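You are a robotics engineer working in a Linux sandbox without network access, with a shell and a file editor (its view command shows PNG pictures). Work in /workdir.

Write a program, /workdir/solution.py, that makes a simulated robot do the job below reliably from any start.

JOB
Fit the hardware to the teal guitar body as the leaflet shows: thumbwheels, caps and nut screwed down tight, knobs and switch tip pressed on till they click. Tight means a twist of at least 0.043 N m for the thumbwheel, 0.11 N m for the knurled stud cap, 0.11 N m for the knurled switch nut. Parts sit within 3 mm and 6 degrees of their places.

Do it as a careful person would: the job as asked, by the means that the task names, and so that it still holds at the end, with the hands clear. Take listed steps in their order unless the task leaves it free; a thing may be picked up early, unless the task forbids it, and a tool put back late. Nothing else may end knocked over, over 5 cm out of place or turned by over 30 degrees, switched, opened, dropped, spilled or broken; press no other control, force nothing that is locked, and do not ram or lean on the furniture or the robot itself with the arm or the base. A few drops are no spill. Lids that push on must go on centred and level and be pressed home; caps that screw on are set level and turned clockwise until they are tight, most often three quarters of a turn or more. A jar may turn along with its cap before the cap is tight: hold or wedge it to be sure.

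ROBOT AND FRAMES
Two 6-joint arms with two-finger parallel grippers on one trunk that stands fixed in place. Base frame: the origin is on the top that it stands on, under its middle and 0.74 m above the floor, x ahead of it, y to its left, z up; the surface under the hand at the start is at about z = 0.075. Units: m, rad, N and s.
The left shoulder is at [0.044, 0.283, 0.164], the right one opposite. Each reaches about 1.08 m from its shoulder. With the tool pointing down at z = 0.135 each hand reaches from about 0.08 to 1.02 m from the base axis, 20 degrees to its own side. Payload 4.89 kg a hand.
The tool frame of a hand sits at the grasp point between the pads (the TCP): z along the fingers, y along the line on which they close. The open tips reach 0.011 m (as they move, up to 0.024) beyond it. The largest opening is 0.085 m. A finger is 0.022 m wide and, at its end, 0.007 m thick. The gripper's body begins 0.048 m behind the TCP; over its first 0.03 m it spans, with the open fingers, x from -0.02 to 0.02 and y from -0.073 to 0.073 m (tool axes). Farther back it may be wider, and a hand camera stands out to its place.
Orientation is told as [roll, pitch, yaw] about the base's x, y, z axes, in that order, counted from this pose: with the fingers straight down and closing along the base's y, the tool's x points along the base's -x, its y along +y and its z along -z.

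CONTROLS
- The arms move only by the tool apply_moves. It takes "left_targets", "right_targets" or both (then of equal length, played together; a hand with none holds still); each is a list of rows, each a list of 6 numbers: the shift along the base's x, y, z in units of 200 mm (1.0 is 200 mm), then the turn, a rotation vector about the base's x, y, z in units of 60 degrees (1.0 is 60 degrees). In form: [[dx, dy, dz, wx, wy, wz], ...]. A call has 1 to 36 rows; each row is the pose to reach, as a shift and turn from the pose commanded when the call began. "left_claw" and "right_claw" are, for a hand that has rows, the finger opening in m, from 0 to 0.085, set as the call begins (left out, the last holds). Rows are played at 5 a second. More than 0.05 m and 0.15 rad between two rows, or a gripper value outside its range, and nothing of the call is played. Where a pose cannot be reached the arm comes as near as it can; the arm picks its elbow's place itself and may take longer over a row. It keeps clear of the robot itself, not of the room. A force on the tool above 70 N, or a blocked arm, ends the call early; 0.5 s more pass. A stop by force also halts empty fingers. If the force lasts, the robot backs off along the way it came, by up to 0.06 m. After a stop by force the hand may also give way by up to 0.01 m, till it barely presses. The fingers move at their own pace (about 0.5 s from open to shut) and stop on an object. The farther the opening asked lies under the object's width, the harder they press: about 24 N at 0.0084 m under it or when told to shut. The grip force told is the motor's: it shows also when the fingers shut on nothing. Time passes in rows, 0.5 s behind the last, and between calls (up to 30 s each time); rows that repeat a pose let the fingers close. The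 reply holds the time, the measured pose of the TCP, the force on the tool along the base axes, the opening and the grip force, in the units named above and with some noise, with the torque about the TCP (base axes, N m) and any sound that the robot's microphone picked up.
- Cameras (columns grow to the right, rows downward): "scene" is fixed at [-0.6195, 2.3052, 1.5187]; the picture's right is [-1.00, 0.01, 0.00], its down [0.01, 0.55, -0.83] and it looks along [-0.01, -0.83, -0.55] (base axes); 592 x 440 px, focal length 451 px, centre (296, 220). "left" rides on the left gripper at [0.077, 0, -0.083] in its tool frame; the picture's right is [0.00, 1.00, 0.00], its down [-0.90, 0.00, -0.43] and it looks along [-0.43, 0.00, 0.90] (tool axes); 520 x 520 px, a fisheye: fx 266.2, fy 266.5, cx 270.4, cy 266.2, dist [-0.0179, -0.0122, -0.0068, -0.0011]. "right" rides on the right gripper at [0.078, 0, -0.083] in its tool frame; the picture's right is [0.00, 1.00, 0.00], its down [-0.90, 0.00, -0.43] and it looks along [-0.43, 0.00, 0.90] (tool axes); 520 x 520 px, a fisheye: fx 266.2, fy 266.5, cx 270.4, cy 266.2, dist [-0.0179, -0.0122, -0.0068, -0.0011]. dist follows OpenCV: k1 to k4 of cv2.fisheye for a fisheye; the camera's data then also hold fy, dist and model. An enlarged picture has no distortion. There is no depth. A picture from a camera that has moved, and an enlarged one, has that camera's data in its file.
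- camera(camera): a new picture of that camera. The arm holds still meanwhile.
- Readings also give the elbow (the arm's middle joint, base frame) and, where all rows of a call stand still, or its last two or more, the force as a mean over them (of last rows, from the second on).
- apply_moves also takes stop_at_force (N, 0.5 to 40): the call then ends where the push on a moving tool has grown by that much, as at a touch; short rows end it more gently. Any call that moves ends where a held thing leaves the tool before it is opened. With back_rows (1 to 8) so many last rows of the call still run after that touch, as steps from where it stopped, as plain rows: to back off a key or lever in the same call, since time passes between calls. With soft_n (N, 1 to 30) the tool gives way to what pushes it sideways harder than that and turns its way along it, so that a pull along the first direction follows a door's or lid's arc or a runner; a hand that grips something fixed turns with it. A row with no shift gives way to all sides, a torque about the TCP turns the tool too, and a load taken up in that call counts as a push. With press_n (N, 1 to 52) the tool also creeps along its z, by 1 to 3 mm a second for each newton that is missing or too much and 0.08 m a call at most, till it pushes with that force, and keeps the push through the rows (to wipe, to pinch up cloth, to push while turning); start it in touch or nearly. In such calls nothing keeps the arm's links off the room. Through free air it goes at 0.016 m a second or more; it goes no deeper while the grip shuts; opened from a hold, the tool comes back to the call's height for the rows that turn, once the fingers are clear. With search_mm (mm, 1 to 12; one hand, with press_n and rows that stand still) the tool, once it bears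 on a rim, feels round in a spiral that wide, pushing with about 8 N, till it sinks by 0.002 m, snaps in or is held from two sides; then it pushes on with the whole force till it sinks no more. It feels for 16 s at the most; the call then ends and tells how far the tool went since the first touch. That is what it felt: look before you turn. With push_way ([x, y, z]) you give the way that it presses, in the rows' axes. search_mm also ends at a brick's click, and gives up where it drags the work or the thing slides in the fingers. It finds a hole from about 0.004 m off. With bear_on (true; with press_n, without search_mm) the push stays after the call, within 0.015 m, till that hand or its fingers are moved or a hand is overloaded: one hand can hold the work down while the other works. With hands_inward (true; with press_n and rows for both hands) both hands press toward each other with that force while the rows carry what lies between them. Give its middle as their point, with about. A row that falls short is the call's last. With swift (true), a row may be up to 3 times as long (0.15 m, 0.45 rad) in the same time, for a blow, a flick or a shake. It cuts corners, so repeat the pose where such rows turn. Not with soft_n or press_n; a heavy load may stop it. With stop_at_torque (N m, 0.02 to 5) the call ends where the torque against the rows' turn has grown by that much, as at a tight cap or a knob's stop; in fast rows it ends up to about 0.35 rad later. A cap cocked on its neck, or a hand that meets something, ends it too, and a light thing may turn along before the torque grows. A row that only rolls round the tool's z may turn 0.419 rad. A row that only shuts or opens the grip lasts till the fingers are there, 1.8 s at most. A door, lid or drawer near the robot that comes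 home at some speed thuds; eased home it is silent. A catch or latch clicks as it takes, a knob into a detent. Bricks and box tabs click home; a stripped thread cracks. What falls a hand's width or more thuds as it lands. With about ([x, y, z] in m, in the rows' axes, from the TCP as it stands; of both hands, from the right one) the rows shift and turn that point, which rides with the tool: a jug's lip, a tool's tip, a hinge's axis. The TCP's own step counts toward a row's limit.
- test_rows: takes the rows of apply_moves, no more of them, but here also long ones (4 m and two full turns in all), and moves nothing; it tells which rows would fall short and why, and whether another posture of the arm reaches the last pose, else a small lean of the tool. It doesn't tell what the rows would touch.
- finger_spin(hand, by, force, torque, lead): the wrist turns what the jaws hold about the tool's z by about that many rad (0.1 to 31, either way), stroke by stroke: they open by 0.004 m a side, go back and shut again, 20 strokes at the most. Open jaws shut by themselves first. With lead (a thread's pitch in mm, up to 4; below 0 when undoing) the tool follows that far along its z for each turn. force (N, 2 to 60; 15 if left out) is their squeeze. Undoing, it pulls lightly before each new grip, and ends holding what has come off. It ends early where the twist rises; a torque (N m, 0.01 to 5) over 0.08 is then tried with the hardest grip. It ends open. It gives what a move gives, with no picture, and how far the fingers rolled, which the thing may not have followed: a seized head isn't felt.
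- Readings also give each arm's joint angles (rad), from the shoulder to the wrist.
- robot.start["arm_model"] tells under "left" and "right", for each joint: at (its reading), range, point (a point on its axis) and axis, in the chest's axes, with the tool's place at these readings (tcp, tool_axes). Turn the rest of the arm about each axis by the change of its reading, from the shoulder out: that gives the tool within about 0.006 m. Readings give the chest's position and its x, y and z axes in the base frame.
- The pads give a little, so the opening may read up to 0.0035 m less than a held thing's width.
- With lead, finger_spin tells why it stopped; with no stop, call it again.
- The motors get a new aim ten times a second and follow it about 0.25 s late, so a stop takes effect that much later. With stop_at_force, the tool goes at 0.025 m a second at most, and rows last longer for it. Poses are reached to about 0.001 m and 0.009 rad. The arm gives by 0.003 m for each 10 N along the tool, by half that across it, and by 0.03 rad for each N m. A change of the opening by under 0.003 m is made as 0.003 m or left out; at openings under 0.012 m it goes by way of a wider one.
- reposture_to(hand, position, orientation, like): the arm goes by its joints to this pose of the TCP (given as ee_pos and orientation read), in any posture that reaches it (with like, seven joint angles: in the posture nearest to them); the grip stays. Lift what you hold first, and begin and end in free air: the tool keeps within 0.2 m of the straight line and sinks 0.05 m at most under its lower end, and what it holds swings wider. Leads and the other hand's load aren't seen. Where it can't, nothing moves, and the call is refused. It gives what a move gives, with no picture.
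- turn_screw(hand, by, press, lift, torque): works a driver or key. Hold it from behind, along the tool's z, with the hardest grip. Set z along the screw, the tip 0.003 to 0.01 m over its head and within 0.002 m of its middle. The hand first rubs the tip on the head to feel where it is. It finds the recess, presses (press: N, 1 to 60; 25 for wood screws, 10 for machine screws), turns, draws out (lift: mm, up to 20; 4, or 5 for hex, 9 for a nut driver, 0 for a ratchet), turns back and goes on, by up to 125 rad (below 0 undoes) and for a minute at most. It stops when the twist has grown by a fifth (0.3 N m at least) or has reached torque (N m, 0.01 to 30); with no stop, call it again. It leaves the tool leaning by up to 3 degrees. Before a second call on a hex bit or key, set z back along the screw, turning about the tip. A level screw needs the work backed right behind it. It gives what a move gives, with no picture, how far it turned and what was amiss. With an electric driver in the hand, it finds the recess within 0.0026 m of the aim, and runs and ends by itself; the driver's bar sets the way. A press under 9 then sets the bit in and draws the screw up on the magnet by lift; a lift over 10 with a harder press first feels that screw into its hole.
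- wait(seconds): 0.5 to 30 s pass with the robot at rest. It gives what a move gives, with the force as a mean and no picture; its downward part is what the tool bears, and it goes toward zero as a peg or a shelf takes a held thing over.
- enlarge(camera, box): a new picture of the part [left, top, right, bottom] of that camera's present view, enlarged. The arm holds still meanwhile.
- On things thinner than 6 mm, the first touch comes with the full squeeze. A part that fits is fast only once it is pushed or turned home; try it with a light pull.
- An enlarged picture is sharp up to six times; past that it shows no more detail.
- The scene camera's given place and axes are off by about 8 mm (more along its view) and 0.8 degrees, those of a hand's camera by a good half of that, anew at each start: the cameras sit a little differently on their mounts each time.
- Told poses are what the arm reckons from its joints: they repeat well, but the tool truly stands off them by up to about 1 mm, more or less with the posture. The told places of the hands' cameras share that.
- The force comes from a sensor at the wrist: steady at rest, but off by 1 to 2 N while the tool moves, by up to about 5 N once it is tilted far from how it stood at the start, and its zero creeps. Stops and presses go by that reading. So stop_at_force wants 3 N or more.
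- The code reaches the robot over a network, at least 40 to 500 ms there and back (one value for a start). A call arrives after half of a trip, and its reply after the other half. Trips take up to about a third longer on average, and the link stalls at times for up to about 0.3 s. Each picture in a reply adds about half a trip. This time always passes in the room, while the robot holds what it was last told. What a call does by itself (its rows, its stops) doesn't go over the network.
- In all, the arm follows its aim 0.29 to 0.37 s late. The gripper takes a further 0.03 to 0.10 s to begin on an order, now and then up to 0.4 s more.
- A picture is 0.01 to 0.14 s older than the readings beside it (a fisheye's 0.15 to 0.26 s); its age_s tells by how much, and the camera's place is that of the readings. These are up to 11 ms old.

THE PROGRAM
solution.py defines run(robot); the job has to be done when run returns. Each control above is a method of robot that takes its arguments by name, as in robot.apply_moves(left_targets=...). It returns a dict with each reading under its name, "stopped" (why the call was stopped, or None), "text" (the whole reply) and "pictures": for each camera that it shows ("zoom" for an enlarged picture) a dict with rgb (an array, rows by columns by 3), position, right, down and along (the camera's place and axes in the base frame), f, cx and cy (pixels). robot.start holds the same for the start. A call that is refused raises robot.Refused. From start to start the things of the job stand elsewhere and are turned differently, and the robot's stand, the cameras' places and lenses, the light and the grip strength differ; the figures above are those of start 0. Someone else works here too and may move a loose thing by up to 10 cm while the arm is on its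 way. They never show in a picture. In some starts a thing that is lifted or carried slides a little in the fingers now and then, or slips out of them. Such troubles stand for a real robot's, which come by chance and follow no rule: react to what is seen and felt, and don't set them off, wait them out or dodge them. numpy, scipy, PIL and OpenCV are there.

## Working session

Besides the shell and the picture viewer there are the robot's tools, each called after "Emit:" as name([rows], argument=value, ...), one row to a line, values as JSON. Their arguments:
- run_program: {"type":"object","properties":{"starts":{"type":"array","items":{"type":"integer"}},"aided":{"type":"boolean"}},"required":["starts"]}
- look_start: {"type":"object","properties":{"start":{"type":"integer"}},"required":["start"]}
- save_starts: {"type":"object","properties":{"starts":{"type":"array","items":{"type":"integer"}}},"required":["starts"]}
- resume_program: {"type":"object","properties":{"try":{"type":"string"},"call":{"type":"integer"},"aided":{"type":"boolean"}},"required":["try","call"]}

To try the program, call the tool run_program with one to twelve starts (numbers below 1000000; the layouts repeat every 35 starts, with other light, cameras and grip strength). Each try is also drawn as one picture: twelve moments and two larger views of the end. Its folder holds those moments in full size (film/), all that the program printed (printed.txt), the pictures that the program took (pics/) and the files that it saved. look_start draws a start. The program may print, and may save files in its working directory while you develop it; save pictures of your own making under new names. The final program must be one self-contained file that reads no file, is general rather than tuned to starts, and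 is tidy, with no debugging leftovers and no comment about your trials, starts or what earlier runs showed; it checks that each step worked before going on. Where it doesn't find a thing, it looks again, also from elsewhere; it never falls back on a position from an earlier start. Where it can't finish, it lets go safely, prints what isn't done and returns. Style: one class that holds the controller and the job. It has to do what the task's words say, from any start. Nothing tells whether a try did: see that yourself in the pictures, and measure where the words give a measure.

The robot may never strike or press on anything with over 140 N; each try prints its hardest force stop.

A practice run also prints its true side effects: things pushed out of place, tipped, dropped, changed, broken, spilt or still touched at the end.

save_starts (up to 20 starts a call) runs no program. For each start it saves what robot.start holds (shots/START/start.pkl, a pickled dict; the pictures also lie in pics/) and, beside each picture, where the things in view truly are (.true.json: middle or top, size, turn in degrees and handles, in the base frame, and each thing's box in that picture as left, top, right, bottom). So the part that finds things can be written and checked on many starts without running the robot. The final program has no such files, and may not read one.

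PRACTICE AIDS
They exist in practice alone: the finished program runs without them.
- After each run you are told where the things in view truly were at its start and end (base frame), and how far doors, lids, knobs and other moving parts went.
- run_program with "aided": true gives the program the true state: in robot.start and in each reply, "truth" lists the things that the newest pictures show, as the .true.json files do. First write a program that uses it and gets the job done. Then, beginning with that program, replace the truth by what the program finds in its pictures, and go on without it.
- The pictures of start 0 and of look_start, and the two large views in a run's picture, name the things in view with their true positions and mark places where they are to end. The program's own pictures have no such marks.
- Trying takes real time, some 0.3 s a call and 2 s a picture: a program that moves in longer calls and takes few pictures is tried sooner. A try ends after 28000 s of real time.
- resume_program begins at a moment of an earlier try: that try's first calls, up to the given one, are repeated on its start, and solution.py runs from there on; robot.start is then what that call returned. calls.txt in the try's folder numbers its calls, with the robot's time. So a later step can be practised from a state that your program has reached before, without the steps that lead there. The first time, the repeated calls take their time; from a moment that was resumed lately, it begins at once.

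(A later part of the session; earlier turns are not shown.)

```bash
cd /workdir && cat dev/build.sh && wc -l src/*.py && awk 'length>120{print FILENAME": "FNR}' src/*.py && cat src/60_find.py
```

```text
#!/bin/bash
# build.sh [experiment] : joins src/*.py (and the dev wrapper + experiment) into solution.py
cd /workdir
cat src/*.py > dev/sol.py
if [ -n "$1" ]; then cat dev/sol.py dev/devbase.py "$1" > solution.py; else cp dev/sol.py solution.py; fi
python3 -m py_compile solution.py
  280 src/10_geometry.py
  241 src/20_parts.py
  321 src/30_vision.py
  323 src/50_control.py
  208 src/60_find.py
  384 src/70_job.py
 1757 total

    # ------------------------------------------------------------------------ finding things

    def get_ready(self):
        """Draws both hands back from the shelf, and calibrates their cameras."""
        for hand in reversed(HANDS):
            back = self.stance(hand)
            back[0] = min(back[0], 0.42)
            self.follow(hand, [back, self.parking(hand)], FULL_OPEN)
        for hand in HANDS:
            told, tried = self.mount[hand], []
            for y in STATIONS[hand] * 2:
                self.go_to(hand, [0.46 - 0.04 * len(tried), y, 0.29, 0, 0])
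                self.mount[hand] = told
                tried.append((self.calibrate(hand), self.mount[hand]))
                if tried[-1][0] > 0.88:
                    break
            self.mount[hand] = max(tried, key=lambda entry: entry[0])[1]

    def scan(self, hand, y):
        """Two views that show a strip of the bench from the shelf to the robot."""
        extra, views = 0 if self.shelf is None else max(self.shelf - 0.63, 0), []
        stops = [(0.46 + extra, 0.0, 0.34 + extra, 0.68 + extra), (0.43, 0.445, 0.07, 0.42)]
        for x, tilt, near, far in sorted(stops, key=lambda stop: abs(stop[1] - self.stance(hand)[4])):
            if self.go_to(hand, [x, y, 0.29, 0, tilt]):
                views.append(self.look(hand, [(near, y, 0), (far, y, 0)], 5 * MM))
        return views

    def peer(self, hand, shift=0.0):
        """A view of the bench between the mast and an arm's base."""
        side, out = SIDE[hand], abs(shift)
        if not self.go_to(hand, [0.12 + out / 2, side * (0.12 + out / 3), 0.2, side * (3 * out - 1), 0.6 + out]):
            return []
        return [self.look(hand, box((-0.04, 0.1), (side * 0.05, side * 0.33), (0,)), 5 * MM)]

    def survey(self, shift=0.0):
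        """Looks over the bench; from the second time on, over its nearest part as well."""
        first, views = self.body is None, []
        for hand in HANDS:
            views += [view for y in STATIONS[hand] for view in self.scan(hand, y + shift)]
            views += [] if first else self.peer(hand, shift)
        if not views or not self.find_body(views) and first:
            return
        if first:
            self.shelf = shelf_front(views, self.outline().real.max() - 0.01)
            self.kit = kit_corner(views, self.shelf, self.outline().imag.min() - 0.02)
        self.take_stock(views, thorough=not first)

    def find_body(self, views):
        outline = np.vstack([polygon(BODY_OUTLINE, -2, 5), copies(cavity_edges, CAVITIES)(UP)])
        poses = [pose for _, pose in matches(views, outline, BODY_TOP, np.radians(np.arange(0, 360, 3)), 3 * MM, 2)]
        pose, quality = best_fit(views, self.body_edges(), poses + [self.body] * (self.body is not None),
                                 (4, 4, 0.3, 0.002, 0.002, 0.03), (5, 4, 2.5, 1.8, 1.2))
        if quality > 0.55:
            self.body = flat(*pose[:2, 3], BODY_TOP, heading(pose))
        return quality > 0.55

    def body_edges(self):
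        """The model of the body as it looks now: its bare fixtures, and the parts that are on it."""
        fitted = [step for step in self.steps if step.on]
        bare = [placed(model, at(*place)) for model, places in FIXTURES for place in places
                if all(abs(spot(step.site) - complex(*place) * MM) > 0.01 for step in fitted)]
        return joined(*bare, *(placed(step.shape.edges, step.site @ frame(UP * step.final)) for step in fitted))

    def shapes(self, name):
        """The ways in which a part may rest: upright, unless it may have fallen."""
        return SHAPES[name] if name in self.fallen else [UPRIGHT[name]]

    def ground_under(self, where):
        if outside(self.outline(5 * MM), where) == 0:
            return BODY_TOP
        on_board = self.board is not None and outside(prism(carry(self.board, BOARD))[0], where) == 0
        return BOARD_TOP if on_board else 0.0

    def may_lie_there(self, thing):
        """Whether a match stands on the ground of its place, within the bench, and is no peg or part of the body."""
        shape, where, level = thing.shape, spot(thing.pose), thing.pose[2, 3]
        pegs = np.array([9j]) if self.board is None else carry(self.board, PEGS)[:, :2] @ [1, 1j]
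        if level == PEG_SEAT:
            return abs(pegs - where).min() < 6 * MM
        in_kit = self.kit is not None and where.real > self.kit[0] + 0.02 and where.imag < self.kit[1] - 0.02
        on_site = any(outside(plot(self.site(step), step.shape), where) < 3 * MM for step in self.steps
                      if step.on and step.name == shape.name or shape.length < 0.04 and (step.on or step.shape.round))
        on_site |= shape.name in PICKUPS and shape.rest != "upright" and any(
            abs(where - spot(self.body @ at(*cavity))) < 0.02 for cavity in CAVITIES)
        on_bench = 0 < self.shelf - where.real < BENCH_DEPTH and abs(where.imag - self.body[1, 3]) < 0.62 and all(
            abs(where - base) > 0.07 for base in self.base.values())
        off_pegs = outside(plot(thing.pose, shape), pegs).min() > 4 * MM
        return level == self.ground_under(where) and on_bench and off_pegs and not in_kit and not on_site

    def take_stock(self, views, thorough):
        """Notes the peg board and the loose parts that these views show.

        A thorough search also covers parts that have fallen over, or lie on the board or the body.
        """
        square = rectangle(0, 0, 5, 120, 120, 4)
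        (score, board), = matches(views, square, 0, np.radians(np.arange(0, 90, 3)), 1.5 * MM, 1)
        self.board = board if score > 0.72 else self.board
        wanted = Counter(step.name for step in self.steps if not step.on)
        wanted.subtract([self.load.shape.name] if self.load else [])
        things = [thing for thing in self.loose if not any(
            in_picture(view, project(view, carry(thing.pose, thing.shape.hull))).all() for view in views)]
        for shape in (shape for name in +wanted for shape in self.shapes(name)):
            usual_rest = "lying" if shape.name == "switch tip" else "upright"
            usual = [PEG_SEAT if shape.name in ON_PEGS else 0.0] * (shape.rest == usual_rest)
            for level in {*usual, 0.0, BOARD_TOP, BODY_TOP} if thorough else usual:
                for thing in (thing for view in views for thing in candidates(view, shape, level)):
                    thing.score -= 0.05 * (level not in usual) + 0.12 * sum(
                        name == shape.name and abs(where - spot(thing.pose)) < 0.01 + 0.15 * shape.length
                        for name, where in self.mistaken)
                    thing.leaning = shape.name in self.fallen and shape.whole is not None
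                    things += [thing] * bool(thing.score > shape.least and self.may_lie_there(thing))
        self.loose = distinct(things, wanted)

    def look_around(self, hand, *places):
        """Looks over the strips of the bench in which something has moved or fallen, from one place to another."""
        strips = np.linspace(places[0].imag, places[-1].imag, int(abs((places[-1] - places[0]).imag) / 0.25 + 1.8))
        views = [view for y in strips for view in self.scan(hand, y)]
        nearest = min(places, key=np.real)
        if nearest.real < 0.2:
            views += self.peer("left" if nearest.imag > 0 else "right")
        if not views:
            return
        if abs(strips - self.body[1, 3]).min() < 0.1:
            self.find_body(views)
        self.take_stock(views, thorough=True)

    def find(self, name):
        """A loose part of this name, looked for again from other places if none is known."""
        for shift in (0.0, 0.12, -0.1, None):
            things = [thing for thing in self.loose if thing.shape.name == name]
            if things:
                return max(things, key=lambda thing: (thing.pose[2, 3] >= BODY_TOP, thing.score))
            if shift is not None:
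                if shift:
                    self.mistaken.clear()
                    self.fallen.add(name)
                self.survey(shift + self.chance.uniform(-0.02, 0.02))
        raise LookupError(f"no {name} is to be seen")

    def sight(self, hand, thing):
        """Measures a loose thing from close by, and how it rests. Tells whether it is still there.

        After several setbacks a poorer match will do, and is left to the fingers to check.
        """
        shapes = self.shapes(thing.shape.name)
        view = self.look(hand, carry(thing.pose, thing.shape.hull), 0.02 if thing.leaning else 0.012)
        if thing.shape.whole and len(shapes) > 1:
            ground = self.ground_under(spot(thing.pose)) if thing.leaning else thing.pose[2, 3]
            shape, pose, quality, leaning = how_it_rests(view, shapes, thing, ground)
        else:
            pose, quality, shape = max(((*close_fit(view, shape, thing.pose), shape) for shape in shapes),
                                       key=lambda fit: fit[1])
            pose, leaning = flat(*pose[:2, 3], thing.pose[2, 3], heading(pose)), False
        found = quality > (0.66 if self.setbacks < 4 else 0.52)
        if found:
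            thing.shape, thing.pose, thing.leaning = shape, pose, leaning
        return found

    def locate(self, hand, step):
        """Measures a step's site from close by, past the load, and sets the body's pose by it."""
        expected = self.site(step)
        points = carry(expected, step.marks[0](UP + forward(0))[:, :3])
        view = self.look(hand, points, 0.012)
        if not step.shape.hollow:
            cover(view, carry(view.tool @ self.load.held, self.load.shape.hull))
        slack = np.minimum(level_slack(step.shape, 1.5), (2, 2, 2, 0.01, 0.01, 0.01))
        poses = [*around(expected, 2.5), slid_onto_edges(view, step.marks[0], expected, 8 * MM)]
        pose, quality = best_fit([view], step.marks[0], poses, slack, (1.5, 1.0, 0.7, 0.7))
        pose, _ = best_fit([view], step.marks[-1], around(pose, 0.8), slack, (0.7, 0.5, 0.45, 0.45))
        if quality < 0.5 or abs(spot(pose) - spot(expected)) > 9 * MM:
            self.look_around(hand, spot(self.body))
            raise Trouble(f"the site of the {step.name} is not where it was")
        self.body = flat(*pose[:2, 3], BODY_TOP, heading(pose)) @ inverse(step.site)

    def recentre(self, hand, step, foot):
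        """Follows the body to where the turning of a part has dragged it."""
        expected = self.site(step, foot)
        pose, quality = close_fit(self.look(hand, carry(expected, step.shape.hull), 0.01), step.shape, expected)
        if quality > 0.6:
            self.body = flat(*(pose - expected)[:2, 3], 0) @ self.body

    def measure_load(self, lean, sink=0.1):
        """The load's pose in the hand, and how well it fits.

        lean: how far it may have turned about the closing line; sink: how far it may have sunk, in mm.
        """
        load = self.load
        expected = self.tool(load.hand) @ load.held
        view = self.look(load.hand, carry(expected, load.shape.hull), 5 * MM + sink * MM)
        slack = level_slack(load.shape, 1.5)
        slack[2], slack[3 + np.abs(load.held[1, :2]).argmax()] = sink, lean
        poses = [frame(-UP * depth * MM) @ expected for depth in np.arange(0, 3 * sink, 1.5)]
        poses.append(slid_onto_edges(view, load.shape.edges, expected, 4 * MM))
        pose, quality = best_fit([view], load.shape.edges, poses, slack)
        return inverse(view.tool) @ pose, quality

    def holds_true(self, within):
        """Whether the load is within so much of where it was in the fingers. A wide one may have sunk straight down."""
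        load = self.load
        wide = load.shape.width > 0.035
        held, quality = self.measure_load(1e-3 if load.shape.round else 0.05, 3 if wide else 0.1)
        sunk = frame((0, 0, (inverse(load.held) @ held)[2, 3]))
        moved = np.linalg.norm(carry(held, load.shape.hull) - carry(load.held @ sunk, load.shape.hull), axis=1)
        if quality < 0.55 * load.quality or moved.max() > within:
            return False
        load.held = load.held @ sunk
        return True
```

```bash
cd /workdir && cat src/70_job.py
```

```text
    # ------------------------------------------------------------------- taking and setting down

    def grasps(self, hand, thing, cramped):
        """The ways to take a thing; for one in a cramped place, many more of them, also higher up.

        One that has fallen over is taken steeply, to be tumbled, where there is room for that.
        """
        shape, across = thing.shape, heading(thing.pose) + np.pi / 2
        lengthwise = shape.length < 0.075 and (cramped or shape.rest == "upright")
        period = np.pi / (36 if cramped and shape.length < 0.03 else 10 if shape.round else 1 + lengthwise)
        shifts = (0, -18, 18, -34, 34) if shape.length > 0.08 else (0, -3.5, 3.5) if cramped else (0,)
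        lifts = (0, 5, 10, 14) if thing.leaning else (0, 0.3 * (shape.height - shape.grip) / MM)
        plain = [(tilt, shift * MM, lift * MM, False)
                 for tilt in TILTS for shift in shifts for lift in (lifts if cramped else (0,))]
        options = []
        for yaw in self.yaws(hand, spot(thing.pose), across, period):
            skew = 0 if shape.round else wrap(yaw - across)
            span = shape.width * abs(np.cos(skew)) + shape.length * abs(np.sin(skew))
            cost = 0.2 * abs(np.sin(skew)) + 0.6 * abs(np.sin(2 * skew)) ** 0.5
            rights_it = abs(skew) < 0.01 if shape.rest == "lying" else shape.rest != "upright" and cost < 0.01
            steep = [(TUMBLE_TILT, 0, 0, True)] if rights_it and not thing.leaning else []
            for tilt, shift, lift, tumbling in plain + steep:
                low = grasp(thing, yaw, tilt, span, shift, tumbling) + RAISE * lift
                price = cost + 15 * abs(shift) + 100 * lift + (-1 if tumbling else max(0.8 * tilt, -1.3 * tilt))
                stances = [backed_off(low, 0.06), low + RAISE * 0.016, low]
                options += [Record(stances=stances, gap=span + spare, cost=price + 25 * (0.012 - spare),
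                                   span=span, shift=shift, lift=lift, tumbling=tumbling)
                            for spare in ((RELEASE,) if cramped else (RELEASE, 0.012))]
        return options

    def take(self, thing):
        """Takes a loose thing after a close look, if possible with a hand that is able to fit it."""
        where = spot(thing.pose)
        first, second = sorted(HANDS, key=lambda hand: abs(where - self.base[hand]) + (hand not in self.able)
                               + min(self.effort(hand, where), 2) * (abs(where - self.base[hand]) > 0.3))
        for hand, cramped in ((first, False), (first, True), (second, False), (second, True)):
            for _ in range(4):
                option = self.go(hand, self.grasps(hand, thing, cramped), but=thing)
                if not option:
                    break
                shape, before, leant = thing.shape, thing.pose, thing.leaning
                if not self.sight(hand, thing):
                    self.miss(hand, thing, doubtful=True)
                    raise Trouble(f"the {shape.name} is not where it was seen")
                turned = wrap(heading(thing.pose) - heading(before), 2 * np.pi if shape.rest == "lying" else np.pi)
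                turned *= not shape.round
                yaw, tilt = option.stances[-1][3:]
                low = grasp(thing, yaw + turned, tilt, option.span, option.shift, option.tumbling) + RAISE * option.lift
                unmoved = abs(turned) < 0.15 and np.linalg.norm((thing.pose - before)[:3, 3]) < 3 * MM
                as_planned = unmoved and thing.shape is shape and thing.leaning == leant
                if as_planned and self.legs_in_reach(hand, [low + RAISE * 0.016, low]) == 2:
                    return self.close_on(hand, thing, low, option)
        dragged = thing.pose[2, 3] < PEG_SEAT and (self.drag_clear(first, thing) or self.drag_clear(second, thing))
        self.miss(self.working or first, thing, doubtful=not dragged)
        raise Trouble(f"there is no room for the fingers round the {thing.shape.name}")

    def drags(self, hand, thing):
        """The ways to put the tip of one opened finger on a thing's top and draw it toward open, handier ground."""
        shape, ground, where = thing.shape, thing.pose[2, 3], spot(thing.pose)
        walls = [wall for wall in self.obstacles(thing) if wall[1] > ground + MM]
        ways = np.exp(1j * np.pi * np.arange(32) / 16)
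        paths = where + ways[:, None] * np.linspace(0.2, 1, 5) * DRAG
        room = clearance(walls, np.array([[(each.real, each.imag, 0, 0)] for each in paths.flat]), 0.1)
        efforts = np.array([self.effort(hand, end) for end in paths[:, -1]])
        way = ways[(np.sqrt(room).reshape(paths.shape).sum(axis=1) - 0.3 * efforts).argmax()]
        way = np.array([way.real, way.imag, 0, 0, 0])
        for yaw in self.yaws(hand, where, None, np.pi / 24):
            for tilt, side, off in box((0, 0.15, -0.15, 0.3, -0.3, 0.45, -0.45), (-1, 1), (0, 0.2 * shape.width)):
                tip = (-np.sign(tilt) * 6 * MM, side * (FULL_OPEN / 2 + 4 * MM + off), tip_reach(FULL_OPEN))
                low = np.r_[thing.pose[:3, 3] + UP * shape.height - tool_axes(yaw, tilt) @ tip, yaw, tilt] + way * off
                stances = [low + RAISE * 0.05, low, low + way * DRAG]
                yield Record(stances=stances, gap=FULL_OPEN, cost=abs(tilt) + 30 * off)

    def drag_clear(self, hand, thing):
        """Drags a thing out of a corner. Tells whether it got to that."""
        before, option = thing.pose, self.go(hand, list(self.drags(hand, thing)), but=thing)
        if not option or not self.sight(hand, thing) or abs(spot(thing.pose) - spot(before)) > 4 * MM:
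            return False
        _, low, end = np.array(option.stances) + np.r_[(thing.pose - before)[:2, 3], 0, 0, 0]
        self.follow(hand, [low + RAISE * 0.012])
        self.feel(hand, low - RAISE * 4 * MM, 3.5)
        start = self.stance(hand)
        self.play(hand, between(start, start + end - low, 2 * MM), press_n=4, push_way=[0, 0, -1])
        self.rise(hand, 0.04)
        return True

    def miss(self, hand, thing, doubtful):
        """Looks anew for a thing that could not be taken.

        A doubtful match counts for less from now on, and after every second one the whole bench is searched.
        """
        self.loose.remove(thing)
        if doubtful:
            self.mistaken.append((thing.shape.name, spot(thing.pose)))
        if doubtful and len(self.mistaken) % 2 == 0:
            self.survey(self.chance.uniform(-0.06, 0.06))
        else:
            self.look_around(hand, spot(thing.pose))

    def close_on(self, hand, thing, low, option):
        shape, (yaw, tilt) = thing.shape, low[3:]
        self.follow(hand, [low + RAISE * 0.016])
        self.feel(hand, low, 5, 2 * MM)
        reached = self.height(hand) < low[2] + 2 * MM
        if reached:
            self.grip(hand, 0)
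        else:
            self.blocked.append(low)
        narrowest, widest = min(option.span, shape.width) - 3.5 * MM, option.span + (5 if thing.leaning else 1.5) * MM
        if not reached or not narrowest < self.gap(hand) < widest:
            self.grip(hand, option.gap)
            self.follow(hand, [low + RAISE * 0.016, backed_off(low, 0.06)], step=0.012)
            self.miss(hand, thing, doubtful=reached)
            raise Trouble(f"the fingers did not get round the {shape.name}")
        self.loose.remove(thing)
        pose = flat(*thing.pose[:3, 3], yaw - np.pi / 2) if shape.round else thing.pose
        odd = shape.rest != "upright" or abs(tilt) > 0.35 or thing.leaning or option.shift or option.lift
        self.load = Record(hand=hand, shape=shape, held=inverse(self.tool(hand)) @ pose, gap=self.gap(hand),
                           span=max(option.span, self.gap(hand) - MM), tilt=self.state[hand + "_orientation"][1],
                           tumbling=option.tumbling, origin=thing.pose, yaw=yaw, handy=not odd)
        self.load.held, self.load.quality = self.measure_load(1e-3)
        self.feel(hand, low + RAISE * 0.016, 14, 4 * MM)
        if self.state["stopped"]:
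            self.let_go()
            raise Trouble(f"the {shape.name} does not come free")
        self.follow(hand, [backed_off(low, 0.06)])

    def lose_load(self, since):
        """Notes that the load has left the fingers somewhere on their way from a spot, and looks for it."""
        load, self.load = self.load, None
        self.fallen.add(load.shape.name)
        self.grip(load.hand, load.span + RELEASE)
        self.rise(load.hand, 0.02)
        self.look_around(load.hand, spot(self.tool(load.hand)), since)
        raise Trouble(f"the {load.shape.name} slipped out of the fingers")

    def setting(self, where, level, floor, yaw, tilt):
        """The stance with the load's middle over a spot and its foot on a level, the finger tips above floor."""
        hull = carry(frame(axes=tool_axes(yaw, tilt)) @ self.load.held, self.load.shape.hull)
        tips = tip_reach(self.load.span) * np.cos(tilt) + PAD_WIDTH / 2 * abs(np.sin(tilt))
        x, y, _ = hull.mean(axis=0)
        z = max(level - hull[:, 2].min(), floor + tips + 0.5 * MM)
        return np.array([where.real - x, where.imag - y, z, yaw, tilt])

    def let_go(self):
        load, self.load = self.load, None
        self.grip(load.hand, load.span + RELEASE)
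        stance = self.stance(load.hand)
        self.follow(load.hand, [stance + RAISE * 0.016, backed_off(stance, 0.045)], step=0.012)

    def free_spots(self):
        """Spots on the bench with room for the load, each with a cost: low if it is near, roomy, handy and new."""
        x, y = np.mgrid[0.08:self.shelf:0.025, -0.42:0.43:0.025].reshape(2, -1)
        spots = x + 1j * (y + self.body[1, 3])
        radius = np.linalg.norm(self.load.shape.hull[:, :2], axis=1).max()
        room = clearance(self.obstacles(), np.array([[(s.real, s.imag, 0, radius)] for s in spots]), 0.06)
        near = np.min([abs(spots - base) for base in (0, *self.base.values())], axis=0)
        effort = np.min([[self.effort(hand, where) for where in spots] for hand in self.able], axis=0)
        cost = abs(spots - spot(self.tool(self.load.hand))) - 5 * room + 6 * np.maximum(0.28 - near, 0) + effort
        cost += abs(spots - spot(self.load.origin)) < 0.05
        return [(spots[k], cost[k]) for k in cost.argsort() if room[k] > 0.008][:150]

    def settings(self, where, level, cost):
        """The ways to set the load on a spot, tumbled by a quarter turn if it was taken for that."""
        load = self.load
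        for yaw in self.yaws(load.hand, where, load.yaw, np.pi / 6):
            low = self.setting(where, level, level, yaw, load.tilt - np.pi / 2 * load.tumbling)
            shape, facing = resting(load.shape, pose_of(low) @ load.held)
            thing = Record(shape=shape, pose=flat(where.real, where.imag, level, facing), score=1, leaning=False)
            stances = [backed_off(low, 0.05), low + RAISE * 0.016, low]
            if shape.rest != "upright":
                foot_first, = self.yaws(load.hand, where, heading(thing.pose) + np.pi / 2, 2 * np.pi)
                steep = grasp(thing, foot_first, TUMBLE_TILT, shape.width, 0, True)
                stances += [low + RAISE * 0.1, backed_off(steep, 0.06), steep]
            yield Record(stances=stances, gap=load.span + RELEASE, cost=cost, thing=thing)

    def put_down(self):
        """Sets the load on a free spot of the bench, or else back where it was taken."""
        hand, origin = self.load.hand, self.load.origin
        options = [option for where, cost in self.free_spots() for option in self.settings(where, 0, cost)]
        option = self.go(hand, options) or self.go(hand, list(self.settings(spot(origin), origin[2, 3], 0)))
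        if not option:
            raise Trouble(f"there is no room to put the {self.load.shape.name} down")
        self.follow(hand, option.stances[1:2])
        self.feel(hand, option.stances[2] - RAISE * 2 * MM, 3.5)
        self.loose.append(option.thing)
        self.let_go()

    def fetch(self, step):
        """Ends with an upright part for a step in a hand that is able to fit it."""
        thing = self.find(step.name)
        for attempt in range(6):
            self.take(thing)
            if self.load.handy and self.load.hand in self.able or attempt > 2 and self.load.shape.rest == "upright":
                return
            self.put_down()
            thing = self.loose[-1]
        raise Trouble(f"the {step.name} does not stay upright")

    # ------------------------------------------------------------------------------- fitting

    def onto_site(self, step, yaw):
        """The stance that has the load resting on a step's site, turned as near to yaw as its shape allows."""
        if not step.shape.round:
            facing = heading(frame(axes=tool_axes(yaw, self.load.tilt)) @ self.load.held)
            yaw += wrap(heading(self.body) - facing, np.pi)
        return self.setting(spot(self.site(step)), BODY_TOP + step.rest, BODY_TOP + step.floor, yaw, self.load.tilt)

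    def seat(self, step):
        """Sets the load on a step's site and lets go of it."""
        load, options = self.load, []
        hand, where = load.hand, spot(self.site(step))
        ahead = step.shape.width if load.span > step.shape.width else step.shape.length
        for yaw in self.yaws(hand, where, *() if step.shape.round else (self.onto_site(step, 0)[3], np.pi)):
            low = self.onto_site(step, yaw)
            aside = low + RAISE * (0.045 - step.rest)
            aside[:3] -= forward(yaw) * (0.02 + ahead * (0.8 + 0.35 * load.tilt)) * (not step.shape.hollow)
            options.append(Record(stances=[aside, np.r_[low[:2], aside[2:]], low], gap=load.span + RELEASE, cost=0))
        option = self.go(hand, options)
        if not option or not self.holds_true(1.3 * MM):
            self.able = self.able if option else [OTHER[hand]]
            self.put_down()
            raise Trouble(f"the {step.name} has to be taken anew")
        self.locate(hand, step)
        low = self.onto_site(step, option.stances[-1][3])
        over = low + RAISE * (step.top - step.rest + 4 * MM)
        self.follow(hand, [np.r_[low[:2], option.stances[0][2], low[3:]], over])
        self.clicked = False
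        self.feel(hand, low - RAISE * 2 * MM, 4)
        highest, leeway = low[2] + 1.5 * MM, (4 if step.snaps else 2) * MM
        if step.snaps or self.height(hand) > highest:
            self.play(hand, [self.stance(hand)] * 3, press_n=28 if step.snaps else 7, search_mm=3, push_way=[0, 0, -1])
        if not self.clicked and (self.height(hand) > highest or not self.holds_true(leeway)):
            self.follow(hand, [np.r_[self.stance(hand)[:2], over[2:]]], step=4 * MM)
            raise Trouble(f"the {step.name} does not go onto its site")
        step.on = True
        self.let_go()

    def over_site(self, hand, step, tips, gap):
        """The upright stance over a step's site with the finger tips at a height over the body's face."""
        return np.r_[self.site(step)[:2, 3], BODY_TOP + tips + tip_reach(gap), self.stance(hand)[3], 0]

    def stand_over(self, step):
        """Holds a hand upright and open over a step's part. Returns that hand."""
        shape, where = step.shape, spot(self.site(step))
        for hand in sorted(HANDS, key=lambda hand: (hand not in self.able, hand != self.working)):
            options = []
            for yaw in self.yaws(hand, where, *() if shape.round else (heading(self.body) + np.pi / 2, np.pi)):
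                stances = [np.r_[self.over_site(hand, step, tips, shape.width)[:3], yaw, 0]
                           for tips in (0.045, step.rest + shape.height)]
                cost = 0.1 * abs(yaw - self.stance(hand)[3])
                options.append(Record(stances=stances, gap=shape.width + RELEASE, cost=cost))
            if self.go(hand, options, but=step):
                return hand
        raise Trouble(f"there is no way to the {step.name}")

    def gauge(self, hand, step, force=4):
        """Pushes on the top of a step's part with the finger tips. Returns the height of its foot, as felt."""
        top = self.over_site(hand, step, step.shape.height, step.straddle)
        over = top + RAISE * (step.top + 4 * MM)
        self.follow(hand, [over], step.straddle)
        self.feel(hand, top + RAISE * (step.final - 3 * MM - 0.4 * MM * force), force, 0.8 * MM)
        foot = self.height(hand) - top[2]
        self.follow(hand, [over], step=0.012)
        return foot

    def inspect(self, hand, step):
        """Feels that a step's part is on its site, no higher than where it rests. Returns the height of its foot.

        If it is not, the body is measured anew; the second time in a row, the part has to be fetched again.
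        """
        foot = self.gauge(hand, step)
        if step.final - 2.5 * MM < foot < step.rest + 2 * MM:
            step.doubted = False
            return foot
        step.on, step.doubted = not step.doubted, not step.doubted
        self.look_around(hand, spot(self.site(step)))
        if not step.on and foot > step.rest:
            self.loose = [thing for thing in self.loose if abs(spot(thing.pose) - spot(self.site(step))) > 0.01]
            self.loose.append(Record(shape=step.shape, pose=self.site(step, foot), score=1, leaning=False))
        raise Trouble(f"the {step.name} does not sit on its site")

    def twist(self, hand, step, foot, turns, torque, squeeze):
        """Turns a part by so many turns, and then feels how high it is. Returns what spin tells, and that height."""
        width, wide = step.shape.width, step.shape.width + RELEASE + MM
        low = self.over_site(hand, step, step.floor + MM + max(turns, 0) * step.pitch, width)
        self.follow(hand, [np.r_[low[:2], self.stance(hand)[2], low[3:]]], wide)
        self.feel(hand, low, 5, 2 * MM)
        reached = self.height(hand) < low[2] + 2 * MM
        tight, rolled = self.spin(hand, turns, step.pitch, torque, squeeze) if reached else (False, 0.0)
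        self.grip(hand, wide)
        self.rise(hand, self.over_site(hand, step, step.top + step.shape.height + 4 * MM, width)[2] - self.height(hand))
        self.recentre(hand, step, max(foot - rolled / (2 * np.pi) * step.pitch, step.final))
        return tight, rolled, self.inspect(hand, step)

    def screw_down(self, hand, step, foot):
        """Screws a part down until it is tight at the foot of its thread and turns no further when tried again.

        Where the fingers slip before the ample twist that is asked at first, less is asked, but
        always more than the job needs. A part that jams on its way is undone a turn and started anew.
        """
        hardest, last_turns, firmness = 60 if step.twist > 0.08 else 15, 0, 0
        for _ in range(16):
            turns = np.clip((foot - step.final) / step.pitch - 0.3, 0.7, 2.9)
            last_turns += turns == 0.7
            torque = step.twist + np.interp(last_turns, (4, 7), (1, 0.4)) * (0.2 * step.twist + 0.01)
            tight, rolled, foot = self.twist(hand, step, foot, turns, torque, hardest if firmness else 15)
            firmness = firmness + 1 + (rolled < 0.3) if tight else 0
            if firmness >= 3 and foot < step.final + 1.5 * MM:
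                return
            if firmness >= 3:
                firmness, foot = 0, self.twist(hand, step, foot, -1, 2 * torque, hardest)[2]
        raise Trouble(f"the {step.name} does not screw down")

    def press_home(self, hand, step, foot):
        """Presses on a part with the shut finger tips unless it has clicked, and checks that it is home."""
        for force in (26, 38):
            if not self.clicked:
                self.gauge(hand, step, force)
                foot = self.inspect(hand, step)
        if foot > (step.final + 2 * MM if self.clicked else (step.rest + step.final) / 2):
            self.clicked = False
            raise Trouble(f"the {step.name} does not click home")

    def make_fast(self, step):
        """Checks that a part sits on its site, and screws or presses it home if it needs that."""
        hand = self.stand_over(step)
        foot = self.inspect(hand, step)
        if step.pitch:
            self.screw_down(hand, step, foot)
        elif step.snaps:
            self.press_home(hand, step, foot)

    # ----------------------------------------------------------------------------------- job

    def carry_out(self, step):
        """Fits one part, going on from wherever a setback has left it; or checks that it is still fitted."""
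        efforts = {hand: self.effort(hand, spot(self.site(step))) for hand in HANDS}
        self.able = [hand for hand in HANDS if efforts[hand] < min(efforts.values()) + 0.3]
        step.done, self.mistaken = False, []
        for self.setbacks in range(TRIES):
            try:
                if not step.on:
                    if self.load and (self.load.shape is not step.shape or self.setbacks % 3 == 2):
                        self.put_down()
                    if not self.load:
                        self.fetch(step)
                    self.seat(step)
                self.make_fast(step)
                step.done = True
                return
            except (Trouble, self.robot.Refused) as trouble:
                print(f"Trying again: {trouble}.")
        raise Trouble(f"the {step.name} could not be fitted")

    def withdraw(self):
        """Puts down what is held and takes the hands clear."""
        self.setbacks = 0
        for action in (lambda: self.load and self.put_down(), lambda: self.working and self.park(self.working)):
            try:
                action()
            except (Trouble, self.robot.Refused) as trouble:
                print(f"While withdrawing: {trouble}.")

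    def run(self):
        try:
            self.get_ready()
            for shift in (0.0, 0.03, 0.12, -0.1):
                if len(self.loose) < len(self.steps):
                    self.survey(shift)
            if self.body is None:
                raise LookupError("the guitar body is not to be seen")
            for step in self.steps + [step for step in self.steps if step.name in UNFASTENED]:
                self.carry_out(step)
        except Exception as trouble:
            print(f"Stopping: {trouble}.")
        self.withdraw()
        left = [step.name for step in self.steps if not step.done]
        print("Not done: " + ", ".join(left) + "." if left else "All parts are fitted.")


def run(robot):
    GuitarFitter(robot).run()
```

```bash
cd /workdir && cat src/50_control.py
```

```text
# ------------------------------------------------------------------------------------- robot

STATIONS = {"left": (0.64, 0.39, 0.14), "right": (-0.36, -0.11)}
TILTS = (0.0, 0.15, 0.3, 0.45, 0.6, 0.75, 0.9, 1.05, 1.2, -0.15, -0.3, -0.45, -0.6)
MAST = cylinder(45, 900)
ALIKE = (0.025, 0.025, 0.025, 0.5, 0.2)
RELEASE = 0.007
DRAG = 0.045
TRIES = 16


class Trouble(Exception):
    """A step did not go as it should."""


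class GuitarFitter:
    """The robot's controller and the job."""

    def __init__(self, robot):
        self.robot = robot
        self.state = robot.start
        self.lens = {hand: robot.start["pictures"][hand] for hand in HANDS}
        self.base = {hand: complex(*robot.start["arm_model"][hand]["point"][0][:2]) for hand in HANDS}
        self.aim = {hand: self.tool(hand) for hand in HANDS}
        self.mount = {hand: self.told_mount(hand) for hand in HANDS}
        self.body = self.shelf = self.kit = self.board = self.load = self.working = None
        self.loose, self.fallen, self.mistaken, self.blocked = [], {"switch tip"}, [], []
        self.steps = leaflet()
        self.setbacks, self.able, self.clicked = 0, HANDS, False
        self.chance = np.random.default_rng(0)

    # ------------------------------------------------------------------------------ readings

    def tool(self, hand):
        axes = Rotation.from_euler("xyz", self.state[hand + "_orientation"]).as_matrix() @ DOWN
        return frame(self.state[hand + "_ee_pos"], axes)

    def height(self, hand):
        return self.state[hand + "_ee_pos"][2]

    def gap(self, hand):
        return self.state[hand + "_finger_gap"]

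    def stance(self, hand):
        """The commanded stance, its yaw counted on through half turns as the wrist counts it."""
        aim, joints = self.aim[hand], self.state[hand + "_joint angles"]
        yaw, rough = np.arctan2(-aim[0, 1], aim[1, 1]), SIDE[hand] * (joints[6] - joints[0])
        return np.r_[aim[:3, 3], rough + wrap(yaw - rough), np.arctan2(aim[:3, 2] @ forward(yaw), -aim[2, 2])]

    def told_mount(self, hand):
        lens = self.lens[hand]
        axes = Rotation.from_matrix(np.column_stack([lens["right"], lens["down"], lens["along"]]))
        return inverse(self.tool(hand)) @ frame(lens["position"], axes.as_matrix())

    # -------------------------------------------------------------------------------- motion

    def rows(self, hand, stances):
        """Stances as the rows of a call: shifts and turns from the commanded pose."""
        origin, rows, last = self.aim[hand], [], np.zeros(3)
        for stance in stances:
            short = Rotation.from_matrix(tool_axes(*stance[3:]) @ origin[:3, :3].T).as_rotvec()
            long = short * (1 - 2 * np.pi / (np.linalg.norm(short) + 1e-9))
            last = short if np.linalg.norm(short - last) < np.linalg.norm(long - last) else long
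            rows.append(np.r_[(stance[:3] - origin[:3, 3]) / 0.2, last / (np.pi / 3)].tolist())
        return rows

    def play(self, hand, stances, claw=None, **options):
        """One call of rows. Keeps track of the commanded pose, of clicks and of the load."""
        if claw is not None:
            options[hand + "_claw"] = float(np.clip(claw, 0, FULL_OPEN))
        rows, start = self.rows(hand, stances), spot(self.aim[hand])
        lead_in = np.linspace(0, rows[0], int(np.linalg.norm(rows[0][3:]) / 0.135) + 2)[1:-1].tolist()
        self.state = self.robot.apply_moves(**{hand + "_targets": lead_in + rows}, **options)
        self.clicked |= any(line.startswith("heard") and ("snap" in line or "click" in line)
                            for line in self.state["text"].split("\n"))
        aim, tool = pose_of(stances[-1]), self.tool(hand)
        if "stop_at_force" in options and self.state["stopped"]:
            aim[2, 3] = tool[2, 3]
        astray = np.linalg.norm(tool[:3, 3] - aim[:3, 3]) > 4 * MM or np.abs(tool - aim)[:3, :3].max() > 0.05
        pressing = "stop_at_force" in options and not self.state["stopped"]
        self.aim[hand] = tool if astray and not pressing or "press_n" in options else aim
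        if self.load and self.load.hand == hand and self.gap(hand) < self.load.gap - 3 * MM:
            self.lose_load(start)

    def follow(self, hand, waypoints, claw=None, step=0.04):
        """Moves through free air along straight lines."""
        corners = [self.stance(hand), *waypoints]
        stances = [each for start, end in zip(corners, corners[1:]) if np.abs(end - start).max() > 1e-4
                   for each in between(start, end, step)] + corners[-1:] * 2
        for first in range(0, len(stances), 22):
            chunk = stances[first:first + 22]
            self.play(hand, chunk + chunk[-1:], claw if first == 0 else None)
            if self.state["stopped"] or np.linalg.norm(self.tool(hand)[:3, 3] - chunk[-1][:3]) > 6 * MM:
                raise Trouble(f"the {hand} arm did not get where it was sent")

    def grip(self, hand, claw):
        self.follow(hand, [], claw)

    def feel(self, hand, goal, force, step=MM):
        """Moves straight up or down to a stance, or until the push has grown by force."""
        start = self.stance(hand)
        stances = between(start, goal, max(step, abs(goal[2] - start[2]) / 32))
        self.play(hand, stances + stances[-1:] * 2, stop_at_force=force)

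    def rise(self, hand, by):
        self.follow(hand, [self.stance(hand) + RAISE * by], step=0.012)

    def spin(self, hand, turns, pitch, twist, squeeze):
        """Turns what is between the fingers along its thread. Tells whether the twist was reached, and the roll."""
        self.state = self.robot.finger_spin(hand=hand, by=float(2 * np.pi * turns), force=squeeze, torque=float(twist),
                                            lead=float(np.sign(turns) * pitch / MM))
        self.aim[hand] = self.tool(hand)
        rolled = re.search(r"fingers rolled: *(-?[\d.]+)", self.state["text"])
        return "rose to the torque asked for" in self.state["text"], float(rolled[1]) if rolled else 0.0

    # ------------------------------------------------------------------------------ planning

    def obstacles(self, but=None):
        """Everything known to stand on the bench, as prisms, but for one thing or step."""
        solids = [MAST] + [cylinder(65, 230) + (base.real, base.imag, 0) for base in self.base.values()]
        if self.body is None:
            return [prism(solid) for solid in solids]
        solids.append(box((self.shelf, 2), (-2, 2), (SHELF_TOP,)))
        solids += [box((self.shelf + 0.01 + depth, 2), (-2, 2), (SHELF_TOP + 1.4 * (depth + 0.025),))
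                   for depth in np.arange(0, 0.2, 0.025)]
        if self.kit is not None:
            solids += [box((self.kit[0] + 0.015, 2), (-2, self.kit[1] - inset), (top,)) for inset, top in KIT_TIERS]
        if self.board is not None:
            solids.append(carry(self.board, BOARD))
            solids += [cylinder(6, PEG_TOP / MM) + peg for peg in carry(self.board, PEGS)
                       if but not in self.loose or abs(spot(but.pose) - complex(*peg[:2])) > 0.01]
        solids += [carry(self.body @ at(*place), cylinder(4, 22)) for place in POSTS + STUDS + SHAFTS + [SWITCH]]
        solids += [carry(self.site(step, step.final), step.shape.hull) for step in self.steps
                   if step.on and step is not but]
        solids += [carry(thing.pose, thing.shape.hull) for thing in self.loose if thing is not but]
        return [prism(solid) for solid in solids] + [(self.outline(5 * MM), BODY_TOP)]

    def site(self, step, foot=0.0):
        return self.body @ step.site @ frame(UP * foot)

    def outline(self, margin=0.0):
        corners = BODY_OUTLINE @ [MM, 1j * MM]
        along = np.roll(corners, -1) - np.roll(corners, 1)
        return spot(self.body) + np.exp(1j * heading(self.body)) * (corners + 1j * margin * along / abs(along))

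    def easy_yaw(self, hand, where):
        """The heading of the arm's plane with its wrist over a spot: the yaw that leaves the wrist unturned."""
        way = where - self.base[hand]
        return np.angle(way) + SIDE[hand] * np.arcsin(0.133 / max(abs(way), 0.14))

    def balls(self, hand, stance, gap, loaded):
        """The hand, wrist and forearm's end in a stance, with the load if asked, as points with radii."""
        pose = pose_of(stance)
        points = gripper_points(round(gap, 3))
        if loaded and self.load and self.load.hand == hand:
            hull = carry(self.load.held, self.load.shape.hull)
            points = np.vstack([points, hull, *((hull + np.roll(hull, k, axis=0)) / 2 for k in (1, 2))])
        joints = carry(pose, [(0, 0, -0.12), (0, 0, -0.18), (0, 0, -WRIST)])
        across = np.cross(forward(self.easy_yaw(hand, complex(*joints[-1, :2]))), UP)
        inward = np.cross(across, pose[:3, 2])
        knee = joints[-1] + 0.1 * inward / np.linalg.norm(inward)
        joints = np.vstack([joints, knee, knee + SIDE[hand] * 0.127 * across])
        radii = np.array([0.04, 0.042, 0.05, 0.05, 0.055]) + (knee[2] < 0.19) * np.array([0, 0, 0, 0.012, 0.022])
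        return np.block([[carry(pose, points) + 2 * MM * UP, np.zeros((len(points), 1))], [joints, radii[:, None]]])

    def room(self, hand, stances, gap, prisms, loaded=False):
        """For each stance, the room between the hand and the obstacles, and between the wrist and the bench."""
        balls = np.array([self.balls(hand, stance, gap, loaded) for stance in stances])
        return np.minimum(clearance(prisms, balls), (balls[:, -5:, 2] - balls[:, -5:, 3]).min(axis=1))

    def effort(self, hand, where):
        """How hard it is to have the wrist over a spot: near the arm's base, far off, or across past the mast."""
        reach, across = abs(where - self.base[hand]), -SIDE[hand] * self.easy_yaw(hand, where)
        return 25 * max(0.255 - reach, 0) + 8 * max(reach - 0.8, 0) + 8 * max(across - 0.92, 0) * (reach > 0.5)

    def strain(self, hand, stance):
        """How awkward a stance is for the arm."""
        twist = abs(stance[3] - self.easy_yaw(hand, wrist(stance)))
        return 0.1 * twist + 10 * max(twist - 2.85, 0) + self.effort(hand, wrist(stance))

    def legs_in_reach(self, hand, stances):
        """How many legs of a way through these stances the arm can go without falling short."""
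        corners = np.array([self.stance(hand), *stances])
        lengths = np.abs(np.diff(corners, axis=0) * (1, 1, 1, 0.25, 0.25)).max(axis=1)
        counts = 1 + (lengths / max(0.03, lengths.sum() / (36 - len(stances)))).astype(int)
        rows = [row for start, end, count in zip(corners, corners[1:], counts)
                for row in np.linspace(start, end, count + 1)[1:]]
        try:
            answer = self.robot.test_rows(**{hand + "_targets": self.rows(hand, rows)})["text"]
        except self.robot.Refused:
            return 0
        if "every row is in reach" in answer:
            return len(stances)
        short = re.search(r"row (\d+)", answer)
        return int(np.searchsorted(np.cumsum(counts), int(short[1]))) if short else 0

    def swing(self, hand, start, goal):
        """Upright stances that take the hand in a wide arc round its arm's base, from start's side to goal's."""
        ways = [wrist(end) - self.base[hand] for end in (start, goal)]
        ends = [(np.angle(way), max(abs(way), 0.33), end[3]) for way, end in zip(ways, (start, goal))]
        stops = np.linspace(*ends, int(abs(ends[1][0] - ends[0][0]) / 0.5) + 2)
        spots = self.base[hand] + stops[:, 1] * np.exp(1j * stops[:, 0])
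        return [np.array([where.real, where.imag, 0, yaw, 0]) for where, yaw in zip(spots, stops[:, 2])]

    def ways(self, hand, goal, prisms):
        """Clear ways to a stance: up, across and down; in an arc round the base; and that with upright ends."""
        start = self.stance(hand)
        if np.abs(goal - start)[:2].max() < 6 * MM and np.abs(goal - start)[3:].max() < 0.1:
            yield [np.r_[goal[:2], max(goal[2], start[2]), goal[3:]], goal]
            return
        arc_stops = self.swing(hand, start, goal)
        for stops in ([start, goal], arc_stops, [start, *arc_stops, goal]):
            for level in (0.1, 0.115, 0.15, 0.2, 0.26):
                legs = [np.r_[stop[:2], max(stop[2], level), stop[3:]] for stop in stops]
                legs = [start, *legs, goal] if stops is arc_stops else legs
                path = legs[:1] + [each for a, b in zip(legs, legs[1:]) for each in between(a, b, 0.015)]
                room = self.room(hand, path, self.gap(hand), prisms, loaded=True)
                if room.min() >= max(min(0.012, room[0], room[-1]), 4 * MM):
                    yield legs + [goal]
                    break

    def ranked(self, hand, options, prisms):
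        """The best of the options whose stances are all clear, best first.

        After setbacks the order is varied, so that things are seen and taken in another way, and
        stances like one in which the hand was blocked come late.
        """
        whims = 0.08 * min(self.setbacks, 4) * self.chance.random(len(options))
        for stance in self.blocked:
            whims += [1.5 * all(abs(option.stances[-1] - stance) < ALIKE) for option in options]
        strains = np.array([max(self.strain(hand, stance) for stance in option.stances) for option in options])
        costs, clear = strains + whims + [option.cost for option in options], {}
        for k in costs.argsort():
            if strains[k] < 1.2 and len(clear) < 200:
                room = self.room(hand, options[k].stances, options[k].gap, prisms).min()
                if room > (2.5 if self.setbacks < 3 else 1) * MM:
                    clear[options[k]] = costs[k] - 35 * min(room, 0.01)
        return sorted(clear, key=clear.get)[:100]

    def go(self, hand, options, but=None):
        """Goes to the first stance of the best option whose stances are all clear and in reach.

        An option has stances, the gap of the fingers in them, and a cost. Returns it, or None.
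        """
        if self.working not in (hand, None):
            self.park(self.working)
        empty = not (self.load and self.load.hand == hand)
        if empty and options and self.gap(hand) > options[0].gap + 0.01:
            self.grip(hand, options[0].gap)
        for option in self.ranked(hand, options, self.obstacles(but)):
            for way in self.ways(hand, option.stances[0], self.obstacles()):
                beyond = self.legs_in_reach(hand, way + option.stances[1:]) - len(way)
                if beyond == len(option.stances) - 1:
                    self.working = hand
                    self.follow(hand, way[:-1])
                    self.follow(hand, way[-1:], option.gap if empty else None)
                    return option
                if beyond >= 0:
                    break
        return None

    def go_to(self, hand, stance):
        return self.go(hand, [Record(stances=[np.array(stance, float)], gap=FULL_OPEN, cost=0)])

    def parking(self, hand):
        middle = 0 if self.body is None else self.body[1, 3]
        out = max(0.42, SIDE[hand] * middle + 0.45)
        return np.array([0.42 - 0.4 * (out - 0.42), SIDE[hand] * out, 0.29, 0, 0])

    def park(self, hand):
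        if not self.go_to(hand, self.parking(hand)):
            raise Trouble(f"there is no way to move the {hand} arm aside")
        self.working = None

    def yaws(self, hand, where, first=None, period=None):
        """The yaws within the wrist's range that differ from first by whole periods."""
        easy = self.easy_yaw(hand, where)
        first, period = easy if first is None else first, period or np.pi / 10
        return easy + wrap(first - easy + np.arange(0, 2 * np.pi - 1e-6, period))

    # ------------------------------------------------------------------------------ pictures

    def enlarge(self, hand, window):
        picture = self.robot.enlarge(camera=hand, box=[int(round(edge)) for edge in window])["pictures"]["zoom"]
        image, tool = cv2.GaussianBlur(picture["rgb"].astype(np.float32), (0, 0), 0.8), self.tool(hand)
        view = Record(image=image, f=picture["f"], centre=np.array([picture["cx"], picture["cy"]]),
                      pose=tool @ self.mount[hand], tool=tool, clear=np.ones(image.shape[:2], bool))
        for block in gripper_blocks(self.gap(hand)):
            cover(view, carry(tool, block))
        return view

    def look(self, hand, points, margin):
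        """An enlarged picture that shows these points and margin metres around them."""
        lens = self.lens[hand]
        local = carry(inverse(self.tool(hand) @ self.mount[hand]), np.atleast_2d(points))
        off_axis = np.linalg.norm(local[:, :2], axis=1, keepdims=True) + 1e-9
        angle = np.arctan2(off_axis, local[:, 2:])
        angle = angle * np.polyval([*lens["dist"][::-1], 1], angle ** 2)
        pixels = local[:, :2] / off_axis * angle * lens["f"] + [lens["cx"], lens["cy"]]
        border = margin * lens["f"] / np.linalg.norm(local, axis=1, keepdims=True)
        low, high = (pixels - border).min(axis=0), (pixels + border).max(axis=0)
        half = np.clip((high - low).max() / 2, 42, 170)
        middle = np.clip((low + high) / 2, half + 30, 490 - half)
        return self.enlarge(hand, [*(middle - half), *(middle + half)])

    def calibrate(self, hand):
        """Finds the camera's true mount from the edges of the open fingers. Returns how well they fit."""
        fingers = [finger_edges(side) for side in (-1, 1)]
        both = joined(*(lambda eye, edges=edges: edges for edges in fingers))
        wide = self.enlarge(hand, (130, 270, 410, 430))
        wide.clear[:] = True
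        poses = [shifted_onto_edges(wide, both, frame(wide.pose[:3, 2] * depth * MM) @ wide.tool, 0.01)
                 for depth in range(-18, 19, 2)]
        pose, _ = best_fit([wide], both, poses, (3, 3, 3, 0.015, 0.015, 0.015), (1.8, 1.3, 0.9, 0.7, 0.45))
        self.mount[hand] = inverse(pose) @ wide.pose
        close = [self.look(hand, carry(wide.tool, edges[:, :3]), 4 * MM) for edges in fingers]
        for view in close:
            view.clear[:] = True
        pose, quality = refine(close, both, wide.tool, (2, 2, 2, 0.015, 0.015, 0.015), (0.6, 0.4, 0.3, 0.25, 0.25))
        self.mount[hand] = inverse(pose) @ close[0].pose
        return quality
```

```bash
cd /workdir && dev/build.sh && md5sum solution.py && wc -l solution.py && grep -n "open(\|pickle\|truth\|imwrite" solution.py; cp solution.py dev/final_A.py
```

```text
b48b16d828516144ad1ab95d6c22e9e1  solution.py
1757 solution.py
```

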